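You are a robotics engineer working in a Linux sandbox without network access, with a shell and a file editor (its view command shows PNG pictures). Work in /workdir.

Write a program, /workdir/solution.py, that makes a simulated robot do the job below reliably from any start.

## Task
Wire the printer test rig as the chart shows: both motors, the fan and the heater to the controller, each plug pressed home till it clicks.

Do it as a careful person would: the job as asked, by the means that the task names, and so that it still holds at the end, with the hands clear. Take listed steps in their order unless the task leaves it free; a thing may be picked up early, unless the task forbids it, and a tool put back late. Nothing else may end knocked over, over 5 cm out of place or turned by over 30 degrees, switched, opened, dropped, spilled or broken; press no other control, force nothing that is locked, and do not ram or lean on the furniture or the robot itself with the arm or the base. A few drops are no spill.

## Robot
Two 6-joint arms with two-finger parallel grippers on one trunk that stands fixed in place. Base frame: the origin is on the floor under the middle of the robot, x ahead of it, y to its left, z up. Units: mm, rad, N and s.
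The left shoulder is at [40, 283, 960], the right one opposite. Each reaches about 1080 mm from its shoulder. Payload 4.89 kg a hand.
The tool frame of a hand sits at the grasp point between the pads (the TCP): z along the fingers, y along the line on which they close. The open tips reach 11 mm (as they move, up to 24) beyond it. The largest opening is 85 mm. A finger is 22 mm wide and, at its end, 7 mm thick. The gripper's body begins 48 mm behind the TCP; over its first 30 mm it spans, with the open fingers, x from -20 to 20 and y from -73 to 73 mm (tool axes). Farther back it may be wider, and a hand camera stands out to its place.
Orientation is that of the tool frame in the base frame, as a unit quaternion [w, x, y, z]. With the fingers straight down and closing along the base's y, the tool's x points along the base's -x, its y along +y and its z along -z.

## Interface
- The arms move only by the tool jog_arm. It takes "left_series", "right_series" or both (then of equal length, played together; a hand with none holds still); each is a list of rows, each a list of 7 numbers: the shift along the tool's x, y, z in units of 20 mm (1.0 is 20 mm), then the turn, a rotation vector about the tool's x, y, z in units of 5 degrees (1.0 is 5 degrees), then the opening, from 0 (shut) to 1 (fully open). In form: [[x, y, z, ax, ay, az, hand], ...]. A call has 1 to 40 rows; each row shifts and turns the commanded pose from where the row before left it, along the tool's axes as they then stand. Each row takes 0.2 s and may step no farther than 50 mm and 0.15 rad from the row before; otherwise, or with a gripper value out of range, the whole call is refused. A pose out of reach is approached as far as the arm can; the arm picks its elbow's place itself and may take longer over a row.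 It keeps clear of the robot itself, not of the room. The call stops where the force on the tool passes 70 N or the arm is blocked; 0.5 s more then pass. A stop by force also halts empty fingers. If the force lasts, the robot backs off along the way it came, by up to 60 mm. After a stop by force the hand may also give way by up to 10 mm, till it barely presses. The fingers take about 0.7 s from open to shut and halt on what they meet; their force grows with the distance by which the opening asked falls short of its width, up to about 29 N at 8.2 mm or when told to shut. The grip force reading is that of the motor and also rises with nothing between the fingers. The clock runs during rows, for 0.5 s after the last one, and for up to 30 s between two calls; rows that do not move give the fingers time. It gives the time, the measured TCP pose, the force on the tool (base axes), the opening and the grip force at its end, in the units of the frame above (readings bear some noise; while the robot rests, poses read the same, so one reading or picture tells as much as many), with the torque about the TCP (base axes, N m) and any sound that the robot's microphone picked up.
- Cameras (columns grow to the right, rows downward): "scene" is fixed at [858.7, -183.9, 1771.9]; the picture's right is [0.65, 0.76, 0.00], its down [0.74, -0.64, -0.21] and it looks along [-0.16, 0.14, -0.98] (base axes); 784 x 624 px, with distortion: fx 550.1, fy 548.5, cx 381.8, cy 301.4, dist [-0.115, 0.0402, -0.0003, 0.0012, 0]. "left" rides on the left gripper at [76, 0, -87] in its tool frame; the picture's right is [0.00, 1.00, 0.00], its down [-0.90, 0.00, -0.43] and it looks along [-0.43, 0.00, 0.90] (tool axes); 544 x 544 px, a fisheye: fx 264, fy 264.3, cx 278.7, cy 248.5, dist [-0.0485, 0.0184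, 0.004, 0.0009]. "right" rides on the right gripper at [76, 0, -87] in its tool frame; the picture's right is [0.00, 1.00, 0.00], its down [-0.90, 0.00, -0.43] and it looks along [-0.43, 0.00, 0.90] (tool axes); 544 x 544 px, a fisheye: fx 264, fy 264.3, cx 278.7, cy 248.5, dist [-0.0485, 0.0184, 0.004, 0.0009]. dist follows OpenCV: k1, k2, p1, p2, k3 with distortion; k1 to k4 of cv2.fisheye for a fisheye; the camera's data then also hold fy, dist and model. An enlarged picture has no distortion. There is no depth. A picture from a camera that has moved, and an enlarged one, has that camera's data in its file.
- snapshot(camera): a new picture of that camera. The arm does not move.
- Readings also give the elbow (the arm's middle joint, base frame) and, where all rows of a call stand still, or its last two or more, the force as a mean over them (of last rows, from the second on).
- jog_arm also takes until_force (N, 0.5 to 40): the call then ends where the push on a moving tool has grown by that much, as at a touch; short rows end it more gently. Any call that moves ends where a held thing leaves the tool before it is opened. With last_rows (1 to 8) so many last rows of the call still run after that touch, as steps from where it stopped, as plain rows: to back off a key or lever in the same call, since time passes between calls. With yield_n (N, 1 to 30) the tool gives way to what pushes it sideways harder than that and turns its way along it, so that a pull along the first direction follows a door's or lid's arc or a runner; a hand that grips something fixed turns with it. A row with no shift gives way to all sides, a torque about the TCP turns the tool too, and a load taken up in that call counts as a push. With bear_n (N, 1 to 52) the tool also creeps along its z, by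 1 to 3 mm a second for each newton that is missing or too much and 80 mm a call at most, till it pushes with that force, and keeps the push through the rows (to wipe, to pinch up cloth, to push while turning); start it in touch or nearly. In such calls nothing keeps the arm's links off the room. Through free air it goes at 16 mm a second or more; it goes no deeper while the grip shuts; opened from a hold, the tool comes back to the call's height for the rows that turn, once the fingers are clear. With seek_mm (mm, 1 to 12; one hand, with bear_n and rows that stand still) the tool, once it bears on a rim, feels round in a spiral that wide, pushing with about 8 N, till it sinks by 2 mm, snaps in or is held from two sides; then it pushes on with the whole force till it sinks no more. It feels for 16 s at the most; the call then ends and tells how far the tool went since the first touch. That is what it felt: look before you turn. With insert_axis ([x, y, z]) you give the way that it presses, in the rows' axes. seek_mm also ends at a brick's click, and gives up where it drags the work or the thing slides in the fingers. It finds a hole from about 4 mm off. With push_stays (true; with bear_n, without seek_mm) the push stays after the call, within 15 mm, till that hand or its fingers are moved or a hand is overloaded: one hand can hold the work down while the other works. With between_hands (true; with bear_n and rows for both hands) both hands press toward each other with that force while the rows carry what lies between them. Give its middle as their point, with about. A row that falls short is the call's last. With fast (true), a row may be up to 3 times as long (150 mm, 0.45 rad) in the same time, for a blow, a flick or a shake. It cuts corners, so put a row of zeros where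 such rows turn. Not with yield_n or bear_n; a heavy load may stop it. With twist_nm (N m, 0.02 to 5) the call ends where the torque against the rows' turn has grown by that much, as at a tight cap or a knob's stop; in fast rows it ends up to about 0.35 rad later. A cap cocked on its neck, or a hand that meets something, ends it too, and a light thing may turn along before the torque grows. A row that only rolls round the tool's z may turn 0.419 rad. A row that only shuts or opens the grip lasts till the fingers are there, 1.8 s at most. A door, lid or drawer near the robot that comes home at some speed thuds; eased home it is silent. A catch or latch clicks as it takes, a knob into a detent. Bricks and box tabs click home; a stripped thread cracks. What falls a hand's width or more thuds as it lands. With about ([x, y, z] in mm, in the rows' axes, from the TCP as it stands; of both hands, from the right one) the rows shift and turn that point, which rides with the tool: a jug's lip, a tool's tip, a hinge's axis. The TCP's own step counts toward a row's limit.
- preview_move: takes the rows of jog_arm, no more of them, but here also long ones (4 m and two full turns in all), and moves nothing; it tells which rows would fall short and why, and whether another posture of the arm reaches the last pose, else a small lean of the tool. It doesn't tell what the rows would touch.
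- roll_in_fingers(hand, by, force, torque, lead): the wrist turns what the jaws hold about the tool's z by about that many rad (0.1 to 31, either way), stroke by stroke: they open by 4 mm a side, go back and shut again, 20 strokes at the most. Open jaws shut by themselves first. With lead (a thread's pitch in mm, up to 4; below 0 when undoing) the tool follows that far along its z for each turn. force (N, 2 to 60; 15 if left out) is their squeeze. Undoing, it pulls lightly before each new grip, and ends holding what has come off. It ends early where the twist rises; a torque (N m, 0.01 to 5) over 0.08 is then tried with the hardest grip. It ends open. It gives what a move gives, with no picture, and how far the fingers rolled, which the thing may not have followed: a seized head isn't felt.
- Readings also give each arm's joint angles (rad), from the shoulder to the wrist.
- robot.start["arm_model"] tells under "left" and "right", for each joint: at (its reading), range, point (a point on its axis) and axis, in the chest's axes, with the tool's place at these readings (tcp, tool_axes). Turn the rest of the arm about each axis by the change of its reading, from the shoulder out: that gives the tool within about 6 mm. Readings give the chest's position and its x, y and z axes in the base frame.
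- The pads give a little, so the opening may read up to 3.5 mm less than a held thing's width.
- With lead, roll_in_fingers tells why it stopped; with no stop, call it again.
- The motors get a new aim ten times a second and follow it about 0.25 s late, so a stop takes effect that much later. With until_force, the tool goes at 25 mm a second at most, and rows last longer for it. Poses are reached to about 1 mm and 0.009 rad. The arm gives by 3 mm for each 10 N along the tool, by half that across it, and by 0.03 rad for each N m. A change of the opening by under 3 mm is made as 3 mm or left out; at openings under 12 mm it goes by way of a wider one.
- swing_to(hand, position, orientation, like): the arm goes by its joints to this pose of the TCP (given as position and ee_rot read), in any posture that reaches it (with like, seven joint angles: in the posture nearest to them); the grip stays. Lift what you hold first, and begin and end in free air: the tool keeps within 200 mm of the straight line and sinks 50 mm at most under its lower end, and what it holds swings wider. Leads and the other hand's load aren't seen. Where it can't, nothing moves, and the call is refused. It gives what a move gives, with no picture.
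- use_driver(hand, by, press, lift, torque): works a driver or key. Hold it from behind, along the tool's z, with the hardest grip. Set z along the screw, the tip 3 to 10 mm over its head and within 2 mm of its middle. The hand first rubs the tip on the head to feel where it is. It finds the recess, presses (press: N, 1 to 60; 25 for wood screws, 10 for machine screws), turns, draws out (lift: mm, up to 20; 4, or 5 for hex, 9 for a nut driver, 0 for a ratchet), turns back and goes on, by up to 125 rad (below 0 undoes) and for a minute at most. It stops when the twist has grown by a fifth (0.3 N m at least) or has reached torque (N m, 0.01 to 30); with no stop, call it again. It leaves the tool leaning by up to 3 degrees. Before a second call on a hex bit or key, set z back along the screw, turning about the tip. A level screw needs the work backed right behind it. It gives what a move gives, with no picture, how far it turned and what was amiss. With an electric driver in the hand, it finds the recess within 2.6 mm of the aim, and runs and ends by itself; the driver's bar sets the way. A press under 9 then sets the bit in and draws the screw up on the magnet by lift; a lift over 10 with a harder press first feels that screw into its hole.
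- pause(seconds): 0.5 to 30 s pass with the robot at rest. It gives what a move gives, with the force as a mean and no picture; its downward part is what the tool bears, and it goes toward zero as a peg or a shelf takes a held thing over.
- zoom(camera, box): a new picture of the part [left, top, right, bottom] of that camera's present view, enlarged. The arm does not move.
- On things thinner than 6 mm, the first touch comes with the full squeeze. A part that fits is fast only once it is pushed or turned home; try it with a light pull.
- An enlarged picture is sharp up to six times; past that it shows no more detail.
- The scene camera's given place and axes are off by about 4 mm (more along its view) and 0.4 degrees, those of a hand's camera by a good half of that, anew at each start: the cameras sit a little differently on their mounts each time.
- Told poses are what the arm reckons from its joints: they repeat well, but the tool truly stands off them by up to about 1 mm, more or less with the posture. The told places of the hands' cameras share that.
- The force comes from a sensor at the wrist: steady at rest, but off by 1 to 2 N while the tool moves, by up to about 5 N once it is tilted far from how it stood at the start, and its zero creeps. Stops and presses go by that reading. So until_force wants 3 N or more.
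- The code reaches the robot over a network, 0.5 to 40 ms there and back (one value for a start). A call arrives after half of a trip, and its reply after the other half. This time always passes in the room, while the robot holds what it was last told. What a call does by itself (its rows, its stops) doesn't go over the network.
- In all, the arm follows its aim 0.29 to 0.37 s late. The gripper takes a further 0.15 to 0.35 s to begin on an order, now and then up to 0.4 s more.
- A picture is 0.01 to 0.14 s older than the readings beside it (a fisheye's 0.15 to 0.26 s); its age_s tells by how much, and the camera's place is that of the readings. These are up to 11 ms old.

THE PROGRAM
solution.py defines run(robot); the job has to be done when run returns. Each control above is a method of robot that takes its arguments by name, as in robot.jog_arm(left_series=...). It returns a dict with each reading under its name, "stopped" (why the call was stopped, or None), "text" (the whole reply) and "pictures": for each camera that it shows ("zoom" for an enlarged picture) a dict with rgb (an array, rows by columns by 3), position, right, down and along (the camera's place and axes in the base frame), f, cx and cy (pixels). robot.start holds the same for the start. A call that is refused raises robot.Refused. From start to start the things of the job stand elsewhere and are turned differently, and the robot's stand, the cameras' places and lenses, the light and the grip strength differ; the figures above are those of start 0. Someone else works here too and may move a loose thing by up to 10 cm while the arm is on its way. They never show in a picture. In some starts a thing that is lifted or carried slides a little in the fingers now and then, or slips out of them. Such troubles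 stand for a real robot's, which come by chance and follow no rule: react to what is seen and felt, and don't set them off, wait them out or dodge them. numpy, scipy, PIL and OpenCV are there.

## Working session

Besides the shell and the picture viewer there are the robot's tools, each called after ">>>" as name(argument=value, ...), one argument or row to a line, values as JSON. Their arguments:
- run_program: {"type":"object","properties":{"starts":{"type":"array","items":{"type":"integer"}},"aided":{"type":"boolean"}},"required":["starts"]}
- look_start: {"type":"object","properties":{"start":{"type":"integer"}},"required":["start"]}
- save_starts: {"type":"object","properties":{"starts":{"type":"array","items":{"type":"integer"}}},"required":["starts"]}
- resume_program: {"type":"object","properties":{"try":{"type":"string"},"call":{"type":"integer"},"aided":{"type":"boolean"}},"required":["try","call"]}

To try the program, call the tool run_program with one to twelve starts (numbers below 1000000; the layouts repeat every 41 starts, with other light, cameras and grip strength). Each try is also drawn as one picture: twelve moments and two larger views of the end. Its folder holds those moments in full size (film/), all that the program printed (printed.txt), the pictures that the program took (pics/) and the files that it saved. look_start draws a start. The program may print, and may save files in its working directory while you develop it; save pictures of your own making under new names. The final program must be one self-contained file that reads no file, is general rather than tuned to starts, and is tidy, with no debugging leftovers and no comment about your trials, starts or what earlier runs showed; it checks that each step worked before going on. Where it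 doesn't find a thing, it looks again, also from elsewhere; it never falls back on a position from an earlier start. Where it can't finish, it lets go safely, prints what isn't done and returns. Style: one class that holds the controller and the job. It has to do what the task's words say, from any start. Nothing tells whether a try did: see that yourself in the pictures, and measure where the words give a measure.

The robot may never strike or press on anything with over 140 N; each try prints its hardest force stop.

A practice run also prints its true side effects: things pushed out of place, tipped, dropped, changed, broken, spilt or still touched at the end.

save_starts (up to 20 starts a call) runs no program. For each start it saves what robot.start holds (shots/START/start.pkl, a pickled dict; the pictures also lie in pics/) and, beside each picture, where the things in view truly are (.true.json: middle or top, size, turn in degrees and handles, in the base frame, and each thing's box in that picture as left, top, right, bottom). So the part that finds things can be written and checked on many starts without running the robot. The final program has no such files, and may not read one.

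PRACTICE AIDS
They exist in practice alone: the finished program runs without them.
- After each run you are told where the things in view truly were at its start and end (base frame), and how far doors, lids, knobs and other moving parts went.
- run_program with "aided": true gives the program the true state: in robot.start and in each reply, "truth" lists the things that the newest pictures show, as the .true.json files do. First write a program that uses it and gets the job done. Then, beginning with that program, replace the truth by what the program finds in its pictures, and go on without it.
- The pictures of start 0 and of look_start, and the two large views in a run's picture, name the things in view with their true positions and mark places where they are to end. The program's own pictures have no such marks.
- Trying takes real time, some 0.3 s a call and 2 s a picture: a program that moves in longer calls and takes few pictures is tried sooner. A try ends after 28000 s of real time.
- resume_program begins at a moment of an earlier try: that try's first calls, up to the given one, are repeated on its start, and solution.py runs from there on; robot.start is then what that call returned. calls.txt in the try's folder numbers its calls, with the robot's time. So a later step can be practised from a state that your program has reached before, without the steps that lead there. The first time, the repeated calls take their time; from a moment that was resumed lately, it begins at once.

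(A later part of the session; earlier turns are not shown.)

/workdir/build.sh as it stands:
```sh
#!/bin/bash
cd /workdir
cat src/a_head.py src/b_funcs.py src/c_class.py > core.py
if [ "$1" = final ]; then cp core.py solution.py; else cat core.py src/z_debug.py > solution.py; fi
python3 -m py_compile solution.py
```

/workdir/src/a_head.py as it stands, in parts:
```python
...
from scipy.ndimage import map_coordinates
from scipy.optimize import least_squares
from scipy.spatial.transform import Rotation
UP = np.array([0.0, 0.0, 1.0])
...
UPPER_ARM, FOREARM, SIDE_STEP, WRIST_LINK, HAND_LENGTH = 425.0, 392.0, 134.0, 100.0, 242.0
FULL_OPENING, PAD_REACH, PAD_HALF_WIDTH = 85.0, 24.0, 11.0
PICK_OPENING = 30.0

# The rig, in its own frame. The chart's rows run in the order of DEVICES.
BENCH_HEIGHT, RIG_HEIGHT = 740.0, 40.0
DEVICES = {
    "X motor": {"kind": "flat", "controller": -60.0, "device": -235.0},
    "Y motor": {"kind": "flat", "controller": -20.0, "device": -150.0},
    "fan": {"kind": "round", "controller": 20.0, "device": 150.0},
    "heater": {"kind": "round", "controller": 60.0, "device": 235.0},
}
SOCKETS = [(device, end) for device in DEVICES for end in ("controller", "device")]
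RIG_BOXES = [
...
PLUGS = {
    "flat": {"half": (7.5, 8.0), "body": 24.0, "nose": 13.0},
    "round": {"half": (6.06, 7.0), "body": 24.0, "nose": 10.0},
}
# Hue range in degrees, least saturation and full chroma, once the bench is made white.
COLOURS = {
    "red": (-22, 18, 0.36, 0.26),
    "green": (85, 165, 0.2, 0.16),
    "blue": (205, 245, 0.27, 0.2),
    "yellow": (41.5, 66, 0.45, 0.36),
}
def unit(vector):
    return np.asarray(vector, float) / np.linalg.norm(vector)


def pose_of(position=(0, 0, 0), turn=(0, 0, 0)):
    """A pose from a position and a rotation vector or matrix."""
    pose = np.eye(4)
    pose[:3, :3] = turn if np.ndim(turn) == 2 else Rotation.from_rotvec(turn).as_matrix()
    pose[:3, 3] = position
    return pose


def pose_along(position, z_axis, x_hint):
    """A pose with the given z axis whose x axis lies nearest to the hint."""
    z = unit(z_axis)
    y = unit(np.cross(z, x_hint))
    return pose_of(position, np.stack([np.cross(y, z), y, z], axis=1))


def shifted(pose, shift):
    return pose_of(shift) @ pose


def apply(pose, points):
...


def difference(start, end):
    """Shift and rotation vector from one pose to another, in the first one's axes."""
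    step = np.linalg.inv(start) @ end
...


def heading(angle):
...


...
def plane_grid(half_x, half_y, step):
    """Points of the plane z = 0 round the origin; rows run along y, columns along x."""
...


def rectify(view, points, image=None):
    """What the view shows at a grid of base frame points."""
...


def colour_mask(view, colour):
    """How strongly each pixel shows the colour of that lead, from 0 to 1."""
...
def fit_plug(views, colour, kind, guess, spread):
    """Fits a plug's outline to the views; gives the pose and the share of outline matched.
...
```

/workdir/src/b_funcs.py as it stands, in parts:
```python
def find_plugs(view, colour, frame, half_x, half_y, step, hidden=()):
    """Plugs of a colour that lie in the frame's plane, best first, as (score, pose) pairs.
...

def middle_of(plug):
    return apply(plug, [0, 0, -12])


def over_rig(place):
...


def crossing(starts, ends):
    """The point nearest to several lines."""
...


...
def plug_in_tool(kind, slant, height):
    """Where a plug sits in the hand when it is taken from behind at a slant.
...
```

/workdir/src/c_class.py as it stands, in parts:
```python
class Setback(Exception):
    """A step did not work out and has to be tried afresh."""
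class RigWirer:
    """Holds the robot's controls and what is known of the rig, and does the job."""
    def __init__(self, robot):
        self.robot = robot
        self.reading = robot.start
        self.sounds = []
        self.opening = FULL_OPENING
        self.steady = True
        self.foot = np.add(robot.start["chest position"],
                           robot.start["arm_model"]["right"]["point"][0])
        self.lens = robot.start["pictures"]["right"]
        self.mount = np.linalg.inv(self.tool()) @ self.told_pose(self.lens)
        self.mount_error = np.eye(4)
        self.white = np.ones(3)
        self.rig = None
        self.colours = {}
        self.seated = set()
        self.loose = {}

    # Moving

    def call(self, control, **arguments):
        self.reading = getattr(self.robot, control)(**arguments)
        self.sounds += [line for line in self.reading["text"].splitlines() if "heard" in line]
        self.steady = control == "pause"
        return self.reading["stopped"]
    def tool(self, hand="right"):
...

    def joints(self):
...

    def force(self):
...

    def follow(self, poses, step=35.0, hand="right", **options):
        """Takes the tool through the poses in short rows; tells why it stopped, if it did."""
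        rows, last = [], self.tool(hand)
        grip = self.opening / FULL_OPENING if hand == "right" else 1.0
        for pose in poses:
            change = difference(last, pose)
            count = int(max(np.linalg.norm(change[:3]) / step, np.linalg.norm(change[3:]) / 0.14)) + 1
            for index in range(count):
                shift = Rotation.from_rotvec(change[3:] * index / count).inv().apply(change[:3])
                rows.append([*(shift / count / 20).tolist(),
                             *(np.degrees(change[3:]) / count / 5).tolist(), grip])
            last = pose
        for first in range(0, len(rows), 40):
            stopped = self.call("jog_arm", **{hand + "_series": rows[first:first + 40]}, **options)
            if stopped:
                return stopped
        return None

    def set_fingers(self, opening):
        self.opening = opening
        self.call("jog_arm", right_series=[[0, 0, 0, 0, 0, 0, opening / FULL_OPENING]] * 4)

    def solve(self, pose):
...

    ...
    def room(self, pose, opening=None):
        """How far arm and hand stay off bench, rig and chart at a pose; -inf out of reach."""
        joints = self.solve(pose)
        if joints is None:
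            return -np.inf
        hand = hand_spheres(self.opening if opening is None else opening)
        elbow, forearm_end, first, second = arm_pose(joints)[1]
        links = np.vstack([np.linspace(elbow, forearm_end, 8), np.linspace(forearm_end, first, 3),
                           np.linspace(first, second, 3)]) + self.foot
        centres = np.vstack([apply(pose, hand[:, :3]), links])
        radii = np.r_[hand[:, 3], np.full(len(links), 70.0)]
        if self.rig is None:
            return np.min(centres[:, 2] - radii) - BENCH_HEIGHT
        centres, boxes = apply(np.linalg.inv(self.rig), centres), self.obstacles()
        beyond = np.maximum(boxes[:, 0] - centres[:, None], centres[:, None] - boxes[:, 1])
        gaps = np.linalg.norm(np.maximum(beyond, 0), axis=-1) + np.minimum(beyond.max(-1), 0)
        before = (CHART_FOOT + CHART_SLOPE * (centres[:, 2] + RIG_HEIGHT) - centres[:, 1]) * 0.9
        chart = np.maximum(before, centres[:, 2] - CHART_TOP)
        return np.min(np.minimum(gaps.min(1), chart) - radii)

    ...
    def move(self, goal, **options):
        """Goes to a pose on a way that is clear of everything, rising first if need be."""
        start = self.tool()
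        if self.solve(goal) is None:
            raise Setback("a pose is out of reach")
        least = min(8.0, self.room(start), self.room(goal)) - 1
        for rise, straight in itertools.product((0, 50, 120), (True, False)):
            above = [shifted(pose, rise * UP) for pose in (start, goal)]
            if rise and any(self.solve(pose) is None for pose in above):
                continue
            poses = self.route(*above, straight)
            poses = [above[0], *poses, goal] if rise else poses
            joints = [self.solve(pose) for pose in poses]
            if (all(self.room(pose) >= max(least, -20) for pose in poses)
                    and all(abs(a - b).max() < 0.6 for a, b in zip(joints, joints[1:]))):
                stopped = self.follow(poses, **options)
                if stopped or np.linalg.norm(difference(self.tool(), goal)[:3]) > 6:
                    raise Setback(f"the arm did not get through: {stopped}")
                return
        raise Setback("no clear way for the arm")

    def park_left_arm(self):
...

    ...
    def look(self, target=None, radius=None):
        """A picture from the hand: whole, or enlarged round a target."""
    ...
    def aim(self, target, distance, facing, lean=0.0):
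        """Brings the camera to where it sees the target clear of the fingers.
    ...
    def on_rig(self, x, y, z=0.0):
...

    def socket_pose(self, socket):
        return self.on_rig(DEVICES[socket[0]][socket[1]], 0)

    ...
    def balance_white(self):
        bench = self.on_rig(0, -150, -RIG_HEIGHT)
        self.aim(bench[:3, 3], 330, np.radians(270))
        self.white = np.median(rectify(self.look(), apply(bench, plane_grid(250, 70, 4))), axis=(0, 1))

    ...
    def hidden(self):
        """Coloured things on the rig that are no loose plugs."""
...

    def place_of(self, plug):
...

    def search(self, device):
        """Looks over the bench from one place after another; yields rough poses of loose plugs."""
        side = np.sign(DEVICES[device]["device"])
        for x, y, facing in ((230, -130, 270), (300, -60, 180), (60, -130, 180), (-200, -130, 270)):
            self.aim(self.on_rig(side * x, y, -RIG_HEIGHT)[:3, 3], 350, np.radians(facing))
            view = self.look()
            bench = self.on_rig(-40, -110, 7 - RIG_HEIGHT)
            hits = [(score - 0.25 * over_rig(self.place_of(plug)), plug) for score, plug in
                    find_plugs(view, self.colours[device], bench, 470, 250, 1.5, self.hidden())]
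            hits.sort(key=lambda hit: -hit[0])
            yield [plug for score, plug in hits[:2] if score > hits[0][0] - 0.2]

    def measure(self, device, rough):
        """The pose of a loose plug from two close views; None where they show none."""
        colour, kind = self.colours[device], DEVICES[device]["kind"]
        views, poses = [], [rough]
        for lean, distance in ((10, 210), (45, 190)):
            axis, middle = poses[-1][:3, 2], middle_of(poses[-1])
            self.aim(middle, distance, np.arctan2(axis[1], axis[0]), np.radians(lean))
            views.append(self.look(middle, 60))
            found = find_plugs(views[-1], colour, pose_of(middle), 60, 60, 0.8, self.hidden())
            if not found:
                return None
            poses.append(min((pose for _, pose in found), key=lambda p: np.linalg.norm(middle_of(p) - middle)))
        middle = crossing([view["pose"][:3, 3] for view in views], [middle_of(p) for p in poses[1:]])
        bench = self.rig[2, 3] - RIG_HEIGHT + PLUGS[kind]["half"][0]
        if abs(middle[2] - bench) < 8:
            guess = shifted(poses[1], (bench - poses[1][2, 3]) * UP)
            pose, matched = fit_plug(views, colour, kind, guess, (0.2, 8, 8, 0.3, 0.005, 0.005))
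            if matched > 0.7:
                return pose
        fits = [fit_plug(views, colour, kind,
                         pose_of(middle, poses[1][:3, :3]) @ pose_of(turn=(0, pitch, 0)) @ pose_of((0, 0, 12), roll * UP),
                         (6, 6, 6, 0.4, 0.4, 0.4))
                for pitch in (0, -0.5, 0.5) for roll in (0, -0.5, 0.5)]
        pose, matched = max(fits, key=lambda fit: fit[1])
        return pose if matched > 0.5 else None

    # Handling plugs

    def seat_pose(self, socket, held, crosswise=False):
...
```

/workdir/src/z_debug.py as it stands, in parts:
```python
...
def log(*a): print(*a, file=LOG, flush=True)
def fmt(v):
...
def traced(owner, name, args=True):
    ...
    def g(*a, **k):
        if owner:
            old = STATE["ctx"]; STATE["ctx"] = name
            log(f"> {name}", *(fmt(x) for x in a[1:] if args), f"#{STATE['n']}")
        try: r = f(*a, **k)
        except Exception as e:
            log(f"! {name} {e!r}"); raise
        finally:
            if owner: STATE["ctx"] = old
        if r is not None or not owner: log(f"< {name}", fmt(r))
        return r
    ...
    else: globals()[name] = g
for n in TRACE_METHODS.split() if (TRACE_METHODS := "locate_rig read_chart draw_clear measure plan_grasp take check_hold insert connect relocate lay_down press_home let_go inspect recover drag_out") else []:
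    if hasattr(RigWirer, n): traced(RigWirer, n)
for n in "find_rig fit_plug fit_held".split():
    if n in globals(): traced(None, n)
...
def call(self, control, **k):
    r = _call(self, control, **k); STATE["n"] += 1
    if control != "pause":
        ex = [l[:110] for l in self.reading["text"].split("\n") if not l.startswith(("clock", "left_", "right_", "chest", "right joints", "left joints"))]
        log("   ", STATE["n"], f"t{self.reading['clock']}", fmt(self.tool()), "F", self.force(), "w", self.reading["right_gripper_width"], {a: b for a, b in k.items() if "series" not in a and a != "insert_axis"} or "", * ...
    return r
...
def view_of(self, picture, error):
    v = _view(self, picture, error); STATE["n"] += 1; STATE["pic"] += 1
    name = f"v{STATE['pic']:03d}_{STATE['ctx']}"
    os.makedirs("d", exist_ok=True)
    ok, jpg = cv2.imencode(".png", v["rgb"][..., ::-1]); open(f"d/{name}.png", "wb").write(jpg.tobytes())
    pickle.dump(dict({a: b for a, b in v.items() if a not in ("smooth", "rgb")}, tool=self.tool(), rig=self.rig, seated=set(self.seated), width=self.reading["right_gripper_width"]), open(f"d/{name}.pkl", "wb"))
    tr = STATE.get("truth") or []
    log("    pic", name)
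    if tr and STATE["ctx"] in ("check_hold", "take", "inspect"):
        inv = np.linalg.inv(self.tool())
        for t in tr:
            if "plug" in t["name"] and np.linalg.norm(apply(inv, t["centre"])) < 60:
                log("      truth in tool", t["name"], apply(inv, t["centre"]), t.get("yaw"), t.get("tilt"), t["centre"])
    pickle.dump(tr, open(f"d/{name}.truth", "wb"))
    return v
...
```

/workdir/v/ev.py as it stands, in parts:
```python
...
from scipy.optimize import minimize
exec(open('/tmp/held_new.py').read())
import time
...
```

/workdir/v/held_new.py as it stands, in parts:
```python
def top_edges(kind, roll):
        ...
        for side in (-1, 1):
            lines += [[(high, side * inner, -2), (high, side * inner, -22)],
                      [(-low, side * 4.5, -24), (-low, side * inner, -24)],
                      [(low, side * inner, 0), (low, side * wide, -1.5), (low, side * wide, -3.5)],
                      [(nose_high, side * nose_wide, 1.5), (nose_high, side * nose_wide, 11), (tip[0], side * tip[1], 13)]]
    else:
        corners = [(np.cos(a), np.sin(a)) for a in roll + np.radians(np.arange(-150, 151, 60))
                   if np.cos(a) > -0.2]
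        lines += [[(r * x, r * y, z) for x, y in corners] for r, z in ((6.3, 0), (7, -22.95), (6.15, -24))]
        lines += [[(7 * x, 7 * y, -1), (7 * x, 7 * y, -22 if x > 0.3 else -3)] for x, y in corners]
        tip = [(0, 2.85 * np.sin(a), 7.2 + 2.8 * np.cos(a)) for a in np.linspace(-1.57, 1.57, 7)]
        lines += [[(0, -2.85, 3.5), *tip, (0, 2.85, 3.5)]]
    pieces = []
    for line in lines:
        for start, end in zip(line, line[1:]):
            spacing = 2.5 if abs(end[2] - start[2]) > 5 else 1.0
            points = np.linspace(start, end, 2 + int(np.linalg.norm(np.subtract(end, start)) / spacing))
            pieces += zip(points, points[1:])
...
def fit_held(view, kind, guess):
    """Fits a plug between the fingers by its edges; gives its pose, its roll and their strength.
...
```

```bash
cd /workdir && cp -r src /tmp/src_012 && python3 - <<'E'
s=open('/tmp/held_new.py').read()
s=s.replace("(7 * x, 7 * y, -1), (7 * x, 7 * y,","(6.9 * x, 6.9 * y, -1), (6.9 * x, 6.9 * y,").replace("(7, -22.95)","(6.9, -22.95)").replace("(6.3, 0)","(6.3, -0.25)")
a=open('src/a_head.py').read()
a=a.replace("from scipy.optimize import least_squares","from scipy.optimize import least_squares, minimize")
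a=a.replace('''FULL_OPENING, PAD_REACH, PAD_HALF_WIDTH = 85.0, 24.0, 11.0
PICK_OPENING = 30.0
''','''FULL_OPENING, PAD_REACH, PAD_HALF_WIDTH = 85.0, 24.0, 11.0
CORD_OPENING, RELEASE_OPENING = 14.0, 26.0
STIFFNESS = 2.1
''')
a=a.replace('''SOCKETS = [(device, end) for device in DEVICES for end in ("controller", "device")]''','''SOCKETS = [(device, end) for device in ("Y motor", "X motor", "fan", "heater")
           for end in ("controller", "device")]''')
a=a.replace('''# Hue range''','''CORD_LENGTH, CORD_RADIUS = 350.0, 1.8
# Where to try a plug, one after the other, as distance and direction from the socket's middle.
TRIALS = [(0, 0), (2.2, 0), (2.2, 180), (2.2, 90), (2.2, 270),
          (3.5, 45), (3.5, 225), (3.5, 135), (3.5, 315)]
# Hue range''')
a=a.rstrip('\n')+'\n\n\n'+s
open('src/a_head.py','w').write(a)

b=open('src/b_funcs.py').read()
b=b.replace('''def middle_of(plug):''','''def leads_at(view, points, colours=COLOURS):
    """Which of a grid of base frame points show a lead of one of the colours."""
    return np.max([rectify(view, points, colour_mask(view, colour)) for colour in colours], 0) > 0.5


def distance_along(mask, start, limit):
    """Cells to go within a mask from its cell nearest to start, over small gaps; else inf."""
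    passable = cv2.dilate(mask.astype(np.uint8), np.ones((5, 5)))
    cells = np.argwhere(mask)
    reached, distance = np.zeros_like(passable), np.full(mask.shape, np.inf)
    if len(cells):
        reached[tuple(cells[np.linalg.norm(cells - start, axis=1).argmin()])] = 1
    for count in range(limit):
        distance[(reached > 0) & np.isinf(distance)] = count
        shape = cv2.MORPH_CROSS if count % 2 else cv2.MORPH_RECT
        reached = cv2.dilate(reached, cv2.getStructuringElement(shape, (3, 3))) & passable
    return distance


def finger_room(view, plug):
    """How far from a lying plug's axis the nearest cord, and the nearest other plug, lie."""
    grid = plane_grid(45, 60, 1.0)[..., [2, 0, 1]] - (0, 0, 20)
    leads = leads_at(view, apply(plug, grid - (2, 0, 0)))
    bodies = cv2.morphologyEx(leads.astype(np.uint8), cv2.MORPH_OPEN, np.ones((8, 8))) > 0
    across, along = abs(grid[..., 1]), grid[..., 2]
    return [across[found & (across > 11) & (along > back) & (along < front)].min(initial=45)
            for found, back, front in ((leads, -32, -6), (bodies, -55, 3))]


def middle_of(plug):''')
b=b.rstrip('\n')+'''


def tips_at(point, direction, lean):
    """The tool's pose with the pads' lowest edge at a point, the fingers leaning that way."""
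    pose = pose_along((0, 0, 0), np.sin(lean) * heading(direction) - np.cos(lean) * UP, heading(direction))
    return shifted(pose, point - apply(pose, (-PAD_HALF_WIDTH * np.sign(lean), 0, PAD_REACH)))
'''
open('src/b_funcs.py','w').write(b)

c=open('src/c_class.py').read()
head=c[:c.index('    def search(self, device):')]
head=head.replace('''        self.seated = set()
        self.loose = {}
''','''        self.seated = set()
        self.blocked = []
        self.used_spots = []
        self.overview = None
        self.awkward = False
        self.kind = None
        self.gripped = self.held = None
        self.crosswise = False
''')
head=head.replace('''        self.lens = robot''','''        self.other_foot = np.add(robot.start["chest position"],
                                 robot.start["arm_model"]["left"]["point"][0])
        self.lens = robot''')
head=head.replace('''    def set_fingers(self, opening):''','''    def shift(self, shift, **options):
        return self.follow([shifted(self.tool(), shift)], **options)

    def set_fingers(self, opening):''')
head=head.replace('''        if joints is None:
            return -np.inf
        hand =''','''        if joints is None or any(abs(joints - blocked).max() < 0.15 for blocked in self.blocked):
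            return -np.inf
        hand =''')
head=head.replace('''        if self.rig is None:
            return np.min(centres[:, 2] - radii) - BENCH_HEIGHT
''','''        if np.min(np.linalg.norm((centres - self.other_foot)[:, :2], axis=1) - radii) < 200:
            return -np.inf
        if self.rig is None:
            return np.min(centres[:, 2] - radii) - BENCH_HEIGHT
''')
head=head.replace('''                if stopped or np.linalg.norm(difference(self.tool(), goal)[:3]) > 6:
                    raise Setback(f"the arm did not get through: {stopped}")
                return
''','''                if stopped:
                    raise Setback(f"the arm was stopped: {stopped}")
                if np.linalg.norm(difference(self.tool(), goal)[:3]) > 6:
                    self.blocked.append(joints[-1])
                    raise Setback("the arm fell short of a pose")
                return
''')
head=head.replace('''    def socket_pose(self, socket):''','''    def on_bench(self, x, y, z=0.0):
        return self.on_rig(x, y, z - RIG_HEIGHT)

    def socket_pose(self, socket):''')
head=head.replace("bench = self.on_rig(0, -150, -RIG_HEIGHT)","bench = self.on_bench(0, -150)")
tail='''    def search(self, device):
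        """Looks over the bench from one place after another; yields rough poses of loose plugs."""
        side = np.sign(DEVICES[device]["device"])
        for x, y, facing in ((200, -130, 270), (300, -60, 180), (60, -130, 180), (-200, -130, 270)):
            self.aim(self.on_bench(side * x, y)[:3, 3], 350, np.radians(facing))
            self.overview = self.look()
            found = find_plugs(self.overview, self.colours[device], self.on_bench(-40, -110, 7),
                               470, 250, 1.5, self.hidden())
            hits = sorted(((score - 0.25 * over_rig(self.place_of(plug)), plug) for score, plug in found),
                          key=lambda hit: -hit[0])
            yield [plug for score, plug in hits[:2] if score > hits[0][0] - 0.2]

    def close_view(self, device, rough, turn, lean):
        """A close view of a loose plug and its rough pose in that; None if it shows none."""
        axis, middle = rough[:3, 2], middle_of(rough)
        self.aim(middle, 220, np.arctan2(axis[1], axis[0]) + np.radians(turn), np.radians(lean))
        view = self.look(middle, 70)
        found = find_plugs(view, self.colours[device], pose_of(middle), 70, 70, 0.8, self.hidden())
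        return view, min((pose for _, pose in found), default=None,
                         key=lambda pose: np.linalg.norm(middle_of(pose) - middle))

    def measure(self, device, rough):
        """A close view of a loose plug and its pose, which is None if it cannot be told."""
        colour, kind = self.colours[device], DEVICES[device]["kind"]
        view, rough = self.close_view(device, rough, 0, -8)
        if rough is None:
            return view, None
        height = self.on_bench(0, 0, PLUGS[kind]["half"][0])[2, 3]
        pose, matched = fit_plug([view], colour, kind, shifted(rough, (height - rough[2, 3]) * UP),
                                 (0.2, 8, 8, 0.3, 0.005, 0.005))
        if matched > 0.7 and not over_rig(self.place_of(pose)):
            return view, pose
        second, other = self.close_view(device, rough, 0, 30)
        if other is None:
            return view, None
        middle = crossing([view["pose"][:3, 3], second["pose"][:3, 3]], [middle_of(rough), middle_of(other)])
        guesses = [pose_of(middle, rough[:3, :3]) @ pose_of(turn=(0, pitch, 0)) @ pose_of((0, 0, 12), roll * UP)
                   for pitch in (0, -0.5, 0.5) for roll in (0, -0.5, 0.5)]
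        pose, matched = max((fit_plug([view, second], colour, kind, guess, (6, 6, 6, 0.4, 0.4, 0.4))
                             for guess in guesses), key=lambda fit: fit[1])
        return view, pose if matched > 0.5 else None

    def standing_height(self, socket):
        """How far over its home the right plug stands in a socket; None if it is not seen there."""
        colour, kind = self.colours[socket[0]], DEVICES[socket[0]]["kind"]
        home = self.socket_pose(socket) @ pose_of(turn=(np.pi, 0, 0))
        for facing in (90, 50, 130):
            self.aim(middle_of(home), 230, np.radians(facing + 180), np.radians(-45))
            view = self.look(middle_of(home), 40)
            pose, matched = max((fit_plug([view], colour, kind, home @ pose_of((0, 0, -up), roll * UP),
                                          (0.7, 0.7, 5, 0.04, 0.04, 0.2))
                                 for up in (0, 6) for roll in ((0,) if kind == "flat" else (0, 0.5))),
                                key=lambda fit: fit[1])
            if matched > 0.5:
                return pose[2, 3] - home[2, 3]
        return None

    # Clearing the way

    def reachable_tips(self, point, directions, opening):
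        """The most upright pose with the fingertips at a point that has room; None for none."""
        for lean, direction in itertools.product(np.radians((0, 20, 35, 50)), directions):
            pose = tips_at(point, direction, lean)
            if min(self.room(shifted(pose, rise * UP), opening) for rise in (2, 50)) > 0:
                return pose
        return None

    def cords_on(self, socket):
        """Where leads are seen from above round a socket, as points in its frame."""
        pose, grid = self.socket_pose(socket), plane_grid(50, 50, 1.0)
        self.aim(pose[:3, 3], 240, np.radians(270), np.radians(-8))
        return grid[leads_at(self.look(pose[:3, 3], 60), apply(pose, grid + 3 * UP))]

    def sweep(self, socket, cords):
        """Wipes cords off a socket with the shut fingers, toward the front if there is room."""
        pose, strokes = self.socket_pose(socket), []
        for turn, back in itertools.product(np.radians((0, 30, -30, 60, -60, 90, -90)), (14, 20, 26, 32)):
            frame = pose_of(turn=turn * UP) @ pose_of((0, back, 0))
            under = abs(apply(np.linalg.inv(frame), cords))[:, :2] < (14, 11)
            strokes.append((under.all(1).sum() / 20 + abs(turn) + back / 40, turn, back))
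        for _, turn, back in sorted(strokes):
            way = pose[:3, :3] @ heading(turn - np.pi / 2)
            start = self.reachable_tips(pose[:3, 3] - back * way + UP, turn + np.radians((180, 0, 90)), 0)
            if start is None:
                continue
            length = max((far for far in (15, 25, 35, 45) if all(
                self.room(shifted(start, part * way + 2 * UP), 0) > 0 for part in range(0, back + far + 1, 4))),
                default=0)
            if length:
                self.opening = 0.0
                self.move(shifted(start, 60 * UP))
                self.follow([shifted(start, 6 * UP)], step=15)
                self.follow([start], step=2, until_force=4)
                self.shift((back + length) * way, step=5, until_force=8)
                self.shift(70 * UP - 12 * way, step=20)
                return
        raise Setback("a cord on the socket cannot be wiped off")

    def anchor(self, device):
        """Where the cord leaves the lead's seated plug, if it has one."""
        for socket in self.seated:
            if socket[0] == device:
                return apply(self.socket_pose(socket), (0, 0, 34))
        return None

    def free_spot(self, device, trail):
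        """A pose on the bench from which a plug is easy to take.

        Its cord is to be let go at the distance trail behind its middle.
        """
        others, anchor = set(COLOURS) - {self.colours[device]}, self.anchor(device)
        bench, step = self.on_bench(0, -160, 4), 3.0
        grid = plane_grid(400, 160, step)
        clutter = leads_at(self.overview, apply(bench, grid), others).astype(float)
        patch, spots = plane_grid(45, 33, step).reshape(-1, 3) - (10, 0, 0), []
        for x, y, angle in itertools.product(range(-60, 261, 40), (40, 0, -40), np.radians(range(0, 181, 30))):
            spot = pose_of((np.sign(DEVICES[device]["device"]) * x, y, 3), angle * UP)
            plug = bench @ spot @ pose_along((12, 0, 0), (1, 0, 0), UP)
            middle, end = middle_of(plug), apply(plug, (0, 0, -12 - trail))
            cells = (apply(spot, patch) - grid[0, 0]) / step
            cost = (30 * map_coordinates(clutter, [cells[:, 1], cells[:, 0]], order=1).mean()
                    + abs(x - 100) / 300 + abs(y) / 200
                    + sum(np.linalg.norm(middle - used) < 50 for used in self.used_spots))
            if anchor is not None:
                if np.linalg.norm(end - anchor) > CORD_LENGTH - trail - 10:
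                    continue
                cost += 4 * max(0.0, unit((anchor - end) * (1, 1, 0)) @ plug[:3, 2] - 0.5) * (trail > 0)
            if y - trail * np.sin(angle) > -90:
                spots.append((cost, len(spots), plug))
        for _, _, plug in sorted(spots):
            if all(self.plan_grasp(device, plug @ pose_of(turn=(turn, 0, 0))) for turn in (0, -0.3, 0.3)):
                self.used_spots.append(middle_of(plug))
                return plug
        return None

    def pinches(self, device, rough):
        """Yields tool poses to pinch a plug's cord on the bench, with their distance along it."""
        x, y, _ = self.place_of(rough @ pose_of((0, 0, -40)))
        frame, grid, views = self.on_bench(x, y, CORD_RADIUS), plane_grid(170, 170, 1.0), []
        for facing, lean in ((270, -8), (270, -35), (180, -35)):
            self.aim(frame[:3, 3], 290, np.radians(facing), np.radians(lean))
            views.append(self.look(frame[:3, 3], 170))
        own = [leads_at(view, apply(frame, grid), [self.colours[device]]) for view in views]
        leads = grid[leads_at(views[0], apply(frame, grid))]
        start = apply(np.linalg.inv(frame), middle_of(rough)) - grid[0, 0]
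        along = distance_along(own[0], start[1::-1], 200)
        lying, cord, choices = np.all(own, 0), grid[own[0]], []
        for cell in map(tuple, np.argwhere(lying & (along > 45) & np.isfinite(along))[::5]):
            near = np.linalg.norm(cord - grid[cell], axis=1) < 9
            middle, axis = cord[near].mean(0), np.linalg.eigh(np.cov(cord[near].T) + 1e-6)[1][:, -1]
            lengthwise, across = abs((leads - middle) @ np.stack([axis, np.cross(UP, axis)], 1)).T
            crowd = np.sum((lengthwise < 14) & (across > 4) & (across < 19))
            cost = along[cell] / 60 + crowd / 15 + 3 * (1 - lying[own[0]][near].mean())
            choices.append((cost, len(choices), apply(frame, middle), frame[:3, :3] @ axis, along[cell]))
        for _, _, point, axis, distance in sorted(choices):
            directions = np.arctan2(axis[1], axis[0]) + np.radians((0, 180, 25, 205, -25, 155))
            pose = self.reachable_tips(point - CORD_RADIUS * UP, directions, CORD_OPENING)
            if pose is not None:
                yield pose, point, distance

    def relocate(self, device, rough):
        """Takes a plug that lies awkwardly by its cord and lays it down in a free place."""
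        for pose, point, trail in itertools.islice(self.pinches(device, rough), 40):
            spot = self.free_spot(device, trail + 15)
            if spot is None:
                continue
            height = min(trail + 35, 140)
            way = [middle_of(spot) + ahead * spot[:3, 2] + (up + point[2] - spot[2, 3]) * UP
                   for ahead, up in ((10, height), (-0.6 * trail, 0.45 * height), (5 - trail, 10), (-15 - trail, 5))]
            way = [shifted(pose, place - point) for place in (point + height * UP, *way)]
            if all(self.room(step, 4) > 0 for step in way):
                break
        else:
            raise Setback("the cord of an awkward plug cannot be reached")
        self.opening = CORD_OPENING
        self.move(shifted(pose, 50 * UP))
        self.follow([shifted(pose, 6 * UP)], step=15)
        self.follow([shifted(pose, -2 * UP)], step=1.5, until_force=3)
        self.set_fingers(0)
        if self.follow(way, step=10, until_force=6):
            self.shift((pose[2, 3] + 45 - self.tool()[2, 3]) * UP, step=10, until_force=4)
        self.set_fingers(RELEASE_OPENING)
        self.shift(70 * UP)

    # Handling plugs

    def seat_pose(self, socket, held, crosswise):
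        """The tool's pose with a held plug home in the socket; None where the hand has no room."""
        if DEVICES[socket[0]]["kind"] == "round":
            sides = range(270, 179, -10)
        else:
            sides = (270, 90) if crosswise else (180, 0)
        for side in np.radians(sides):
            pose = self.socket_pose(socket) @ pose_along((0, 0, 0), -UP, heading(side)) @ np.linalg.inv(held)
            if (min(self.room(shifted(pose, rise * UP), RELEASE_OPENING) for rise in (2, 85)) > 0
                    and self.solve(pose) is not None and self.solve(pose)[2] > 0.35):
                return pose
        return None

    def plan_grasp(self, device, plug, socket=None, view=None):
        """The tool's pose, the plug's pose in it and the opening for the best grip; None for none."""
        kind = DEVICES[device]["kind"]
        if kind == "flat":
            plug = max((plug @ pose_of(turn=k * np.pi / 2 * UP) for k in range(4)), key=lambda p: p[2, 0])
        else:
            plug = pose_along(plug[:3, 3], plug[:3, 2], UP)
        cord, body = (np.inf, np.inf) if view is None else finger_room(view, plug)
        choices = sorted((abs(slant - 35) / 8 + abs(skew) / 4 + height - 1.5, slant, skew, height)
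                         for slant in (25, 30, 35, 40, 45, 50, 55) for skew in (0, -4, 4, -8, 8)
                         for height in ((1.5, 3.0, 5.0) if kind == "flat" else (1.5, 3.0)))
        for _, slant, skew, height in choices:
            opening = 2 * PLUGS[kind]["half"][1] + 7 + 0.7 * abs(skew)
            if body < opening / 2 + 14 or cord < (opening / 2 + 8 if height < 5 else 12):
                continue
            held = plug_in_tool(kind, np.radians(slant), height)
            twist = pose_of((0, 0, -14)) @ pose_of(turn=(np.radians(skew), 0, 0)) @ pose_of((0, 0, 14))
            pose = plug @ twist @ np.linalg.inv(held)
            if (min(self.room(shifted(pose, rise * UP), opening) for rise in (0, 30, 70)) > 0
                    and (socket is None or self.seat_pose(socket, held, False) is not None)):
                return pose, held, opening
        return None

    def grip(self, kind, held):
        """Shuts the fingers on a plug that is expected at that pose in the tool frame."""
        self.set_fingers(0)
        width, (narrow, wide) = self.reading["right_gripper_width"], PLUGS[kind]["half"]
        if not 2 * narrow - 2 < width < 2 * wide + 1.2:
            raise Setback(f"the fingers closed to {width} mm")
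        self.kind, self.gripped, self.held, self.crosswise = kind, held, held, False

    def take(self, device, plug, grasp):
        """Grips a lying plug and lifts it."""
        colour, kind = self.colours[device], DEVICES[device]["kind"]
        pose, held, self.opening = grasp
        self.move(shifted(pose, 30 * UP))
        seen, matched = fit_plug([self.look(middle_of(plug), 32)], colour, kind, plug,
                                 (0.1, 3, 3, 0.1, 0.003, 0.003))
        if matched < 0.45:
            raise Setback("the plug is no longer where it was")
        correction = seen @ np.linalg.inv(plug)
        pose = correction @ pose
        self.awkward = True
        self.follow([shifted(pose, 20 * UP), shifted(pose, 6 * UP)], step=10, until_force=6)
        self.follow([pose], step=2, until_force=4)
        if self.tool()[2, 3] - pose[2, 3] > 3:
            raise Setback("something is in the fingers' way")
        self.grip(kind, held)
        self.shift(70 * UP, step=15)
        self.check_hold()
        self.awkward = False

    def check_hold(self):
        """Measures how the plug sits between the fingers now."""
        if self.reading["right_gripper_width"] < 9:
            raise Setback("the plug slipped out")
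        guess = self.tool() @ self.gripped
        pose, roll, strength = fit_held(self.look(middle_of(guess), 32), self.kind, guess)
        held = np.linalg.inv(self.tool()) @ pose
        held[1, 3] -= middle_of(held)[1]
        front = apply(np.linalg.inv(held), [(x, 0, PAD_REACH) for x in (-PAD_HALF_WIDTH, PAD_HALF_WIDTH)])[:, 2].max()
        if strength < 0.4 or not -13 < front < -1.2:
            raise Setback("the plug sits badly in the fingers")
        self.held, self.crosswise = held, self.kind == "flat" and roll > 0

    def carry(self, goal):
        self.move(goal, step=18)

    def draw_clear(self, trailing):
        """Draws a lead's other plug out from beside the rig, lest it be pulled onto it."""
        x, y, _ = self.place_of(trailing)
        if y > -100 and abs(x) > 250:
            for stop in ((np.sign(x) * 290, -170, 90), (np.sign(x) * 10, -200, 90)):
                shift = self.on_rig(*stop)[:3, 3] - middle_of(self.tool() @ self.held)
                self.carry(shifted(self.tool(), shift))

    def fetch(self, socket):
        """Finds a loose plug of the lead that belongs in the socket and picks it up."""
        device = socket[0]
        first, awkward, self.awkward = self.anchor(device) is None, self.awkward, False
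        for found in self.search(device):
            if first:
                found.sort(key=lambda plug: -self.place_of(plug)[1])
            for rough in () if awkward else found:
                view, plug = self.measure(device, rough)
                grasp = None if plug is None else self.plan_grasp(device, plug, socket, view)
                if grasp:
                    self.take(device, plug, grasp)
                    for other in found:
                        if first and other is not rough:
                            self.draw_clear(other)
                    return
            if found:
                self.relocate(device, found[0])
                raise Setback("the plug lay awkwardly and was moved")
        raise Setback("no loose plug of that lead is to be seen")

    def over_seat(self, socket, height):
        seat = self.seat_pose(socket, self.held, self.crosswise)
        if seat is None:
            raise Setback("the hand has no room at the socket")
        return shifted(seat, height * UP)

    def clicked(self):
        return any("snap" in sound for sound in self.sounds)

    def press(self, home, nose, most):
        """Presses down step by step till it clicks or resists; tells whether the nose went in.

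        home is the tool's height with the plug home. The hand gives way to sideways pushes.
        """
        rest, touch, inside, self.sounds = self.force(), None, False, []
        load = np.zeros(3)
        for depth in (6, *[2] * 5, *[2.5] * 7):
            self.shift(0.12 * load * (1, 1, 0) - depth * UP, step=1.5)
            load, height = self.force() - rest, self.tool()[2, 3] - home
            if touch is None and load[2] > 2.5:
                touch = height
            inside = touch is not None and touch - height > 1.6 and height < nose - 2
            if self.clicked() or height < -2 or load[2] > (most if inside else 11.5):
                break
        self.shift(load * (0.1, 0.1, 1 / STIFFNESS), step=3)
        return inside

    def press_from_behind(self, socket, height):
        """Presses on the back of a plug that stands in its socket, with a finger each side of the cord."""
        back = apply(self.socket_pose(socket), (0, 0, 24 + height))
        pose = self.reachable_tips(back + 4 * UP, np.radians((90, 0, 45)), RELEASE_OPENING)
        if pose is None:
            raise Setback("the hand has no room at the socket")
        self.opening = RELEASE_OPENING
        self.move(shifted(pose, 50 * UP))
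        self.follow([pose], step=10, until_force=6)
        self.set_fingers(8.5)
        self.press(pose[2, 3] - 4 - height, np.inf, 27)
        self.let_go()

    def let_go(self):
        self.gripped = None
        self.set_fingers(RELEASE_OPENING)
        back = self.tool() @ pose_of((0, 0, -45))
        self.follow([back, shifted(back, 60 * UP - 50 * self.rig[:3, 1])], step=15)

    def insert(self, socket):
        """Stands the held plug over the socket, presses it in and lets go of it."""
        nose = PLUGS[self.kind]["nose"]
        self.carry(shifted(self.over_seat(socket, 80), -90 * self.rig[:3, 1]))
        self.carry(self.over_seat(socket, 80))
        self.follow([self.over_seat(socket, nose + 10)], step=15)
        for distance, direction in TRIALS:
            self.check_hold()
            seat = shifted(self.over_seat(socket, 0), distance * heading(np.radians(direction)))
            if np.linalg.norm(difference(self.tool(), seat)[3:]) > 0.5:
                raise Setback("the plug has turned in the fingers")
            self.follow([shifted(seat, (nose + 7) * UP), shifted(seat, (nose + 4) * UP)], step=4)
            inside = self.press(seat[2, 3], nose, 20)
            height = self.tool()[2, 3] - seat[2, 3]
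            if self.clicked() and height < 2.2:
                return self.let_go()
            if inside and not self.clicked():
                self.let_go()
                return self.press_from_behind(socket, max(height, 3.0))
            self.shift((nose + 10 - height) * UP, step=3)
            if self.clicked():
                raise Setback("something lies under the plug")
        raise Setback("the plug does not go in")

    def lay_down(self, device):
        """Lays the held plug on the bench."""
        spot = self.free_spot(device, 0)
        if spot is None:
            raise Setback("no place for the plug")
        pose = spot @ np.linalg.inv(self.gripped)
        self.carry(shifted(pose, 60 * UP))
        self.follow([shifted(pose, UP)], step=5, until_force=4)

    def recover(self, device):
        """Puts down what the hand may hold, opens it and draws it back."""
        try:
            if self.gripped is not None and self.reading["right_gripper_width"] > 9:
                self.shift(40 * UP, step=10)
                self.lay_down(device)
        except (Setback, self.robot.Refused) as setback:
            print(f"{device}: {setback}")
            self.shift(-200 * UP, step=10, until_force=4)
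        self.gripped = None
        self.set_fingers(RELEASE_OPENING)
        self.shift(70 * UP, step=20)

    # The job

    def connect(self, socket):
        """Gets the right plug into a socket, till it clicks."""
        for _ in range(4):
            cords = self.cords_on(socket)
            covered = np.sum(abs(cords).max(1) < 11)
            height = self.standing_height(socket) if covered > 130 else None
            if height is not None:
                self.press_from_behind(socket, height)
                break
            if covered < 8:
                self.fetch(socket)
                self.insert(socket)
                break
            self.sweep(socket, cords)
        else:
            raise Setback("the socket stays covered")
        if not self.clicked() and not self.is_home(socket):
            raise Setback("the plug did not click")
        self.seated.add(socket)

    def is_home(self, socket):
        height = self.standing_height(socket)
        return height is not None and height < 2.2

    def attempt(self, tries, step, socket=None):
        """Does a step, afresh after each setback."""
        for _ in range(tries):
            try:
                return step(socket) if socket else step()
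            except (Setback, self.robot.Refused) as setback:
                print(f"{' '.join(socket or ('setting up',))}: {setback}")
                self.recover(socket and socket[0])

    def inspect(self, socket):
        if not self.is_home(socket):
            self.seated.discard(socket)

    def do_job(self):
        self.park_left_arm()
        self.attempt(2, self.locate_rig)
        if self.rig is not None:
            self.attempt(2, self.balance_white)
            self.attempt(2, self.read_chart)
        for _ in range(3 if self.colours else 0):
            for socket in SOCKETS:
                if socket not in self.seated:
                    self.attempt(7, self.connect, socket)
            for socket in sorted(self.seated):
                self.attempt(2, self.inspect, socket)
            if len(self.seated) == len(SOCKETS):
                break
        self.shift(max(0.0, 1000 - self.tool()[2, 3]) * UP)
        for device, end in SOCKETS:
            if (device, end) not in self.seated:
                print(f"Not done: the {device} lead is not plugged in at its {end} end.")


def run(robot):
    RigWirer(robot).do_job()
'''
open('src/c_class.py','w').write(head+tail)
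z=open('src/z_debug.py').read()
z=z.replace("check_hold insert connect relocate lay_down press_home let_go inspect recover drag_out","check_hold insert connect relocate lay_down press press_from_behind let_go standing_height recover sweep free_spot cords_on fetch")
z=z.replace('''if r is not None or not owner: log(f"< {name}", fmt(r))''','''if name == "cords_on": log("< cords_on", int(np.sum(abs(r).max(1) < 11)))
        elif name == "plan_grasp" and len(a) < 4: pass
        elif r is not None or not owner: log(f"< {name}", fmt(r))''')
z=z.replace('''            log(f"> {name}"''','''            if name != "plan_grasp": log(f"> {name}"''')
z=z.replace("find_rig fit_plug fit_held","find_rig fit_plug fit_held finger_room")
z=z.replace('''self.reading["right_gripper_width"], {a''','''self.reading["right_gripper_width"], self.reading["right_grasp_force"], {a''')
z=z.replace('''("check_hold", "take", "inspect")''','''("check_hold", "take")''')
open('src/z_debug.py','w').write(z)
E
./build.sh && grep -n "PICK_OPENING" solution.py
cat > /tmp/t.py <<'E'
import sys; sys.path.insert(0,'/workdir/v')
from dv import *
import time
w=RigWirer.__new__(RigWirer); w.foot=np.array([60,-420,960.]); w.other_foot=np.array([60,420,960.]); w.blocked=[]; w.opening=26
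for rx in (630,680):
  for ry in (-18,82,182):
    w.rig=pose_of((rx,ry,780.3)); out=[]
    for i,s in enumerate(SOCKETS):
        w.seated=set(SOCKETS[:i]); kind=DEVICES[s[0]]['kind']; o=''
        for cw in ((False,True) if kind=='flat' else (False,)):
            p=w.seat_pose(s,plug_in_tool(kind,np.radians(35),1.5),cw)
            o+='--- ' if p is None else '%3d '%(np.degrees(np.arctan2(-p[1,2],-p[0,2]))%360)
        p=w.reachable_tips(apply(w.socket_pose(s),(0,0,32)),np.radians((90,0,45)),26)
        o+='b--' if p is None else 'b%d'%round(np.degrees(np.arccos(-p[2,2])))
        p=w.reachable_tips(apply(w.socket_pose(s),(0,14,1)),np.radians((180,0,90)),0)
        o+=' s--' if p is None else ' s%d'%round(np.degrees(np.arccos(-p[2,2])))
        out.append(o)
    print(rx,ry,' | '.join(out))
E
python3 /tmp/t.py
```

```text
630 -18 180 270 b0 s0 | 180 270 b0 s0 | 180 270 b0 s0 | 180 270 b0 s0 | 270 b0 s0 | 270 b0 s0 | 270 b0 s0 | 270 b0 s0
630 82 180 270 b0 s0 | 180 270 b0 s0 | 180 270 b0 s0 | 180 270 b0 s0 | 270 b0 s0 | 270 b0 s0 | 270 b0 s0 | 270 b20 s20
630 182 180 270 b0 s0 | 180 270 b0 s0 | 180 270 b0 s0 | 180 270 b0 s0 | 270 b0 s0 | 270 b20 s20 | 270 b0 s0 | 260 b35 s35
680 -18 180 270 b0 s0 | 180 270 b0 s0 | 180 270 b0 s0 | 180 270 b0 s0 | 270 b0 s0 | 270 b0 s0 | 270 b0 s0 | 270 b20 s20
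680 82 180 270 b0 s0 | 180 270 b0 s0 | 180 270 b0 s0 | 180 270 b0 s0 | 270 b0 s0 | 270 b20 s20 | 270 b0 s0 | 260 b35 s35
680 182 180 270 b0 s0 | 180 270 b0 s0 | 180 270 b0 s0 | 180 270 b0 s0 | 270 b0 s0 | 270 b20 s35 | 270 b20 s20 | 230 b50 s--
```

```bash
cd /workdir && sed -i 's/turn + np.radians((180, 0, 90)), 0)/turn + np.radians((180, 0, 90, 45)), 0)/' src/c_class.py && ./build.sh && cat > v/ins.py <<'E'
import sys,re
# one line per attempt
for d in sys.argv[1:]:
    print('==',d)
    L=open(d+'/log.txt').read().split('\n'); cur=None; out=[]; ctx=''; hs=[]; pic=''
    for l in L:
        if l.startswith('> connect'):
            if cur: print(cur,' '.join(out))
            cur=re.sub(r'[\[\]]| motor|troller|ice','',l[10:]); out=[]
        m=re.search(r'pic v(\d+)',l)
        if m: pic=m.group(1)
        m=re.match(r'< cords_on (\d+)',l)
        if m and int(m.group(1))>=8: out.append(f'cover{m.group(1)}@{pic}')
        for k in ('sweep','relocate','lay_down','press_from_behind','draw_clear'):
            if l.startswith('> '+k): out.append(k.upper()+'#'+l.split('#')[-1])
        if l.startswith('> measure'): out.append('m')
        if l.startswith('> take'): out.append('take')
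        m=re.match(r'< fit_held .*,([-\d.]+),([-\d.]+)\]',l)
        if m: out.append(f"h{pic}:{m.group(2)[1:]}"+('x' if float(m.group(1))>1.5 else ''))
        m=re.match(r'< press (\w+)',l)
        if m: out.append('in' if m.group(1)=='True' else 'RIM')
        m=re.match(r'< standing_height (\S+)',l)
        if m: out.append('sh'+m.group(1)[:4])
        m=re.search(r'heard: (\w+)',l)
        if m: out.append(m.group(1).upper() if m.group(1)!='snap' else '*')
        if l.startswith('! connect'): out.append('!'+l[18:100])
        if l.startswith('real'): out.append(l)
    print(cur,' '.join(out))
E
```

```text
(no output)
```

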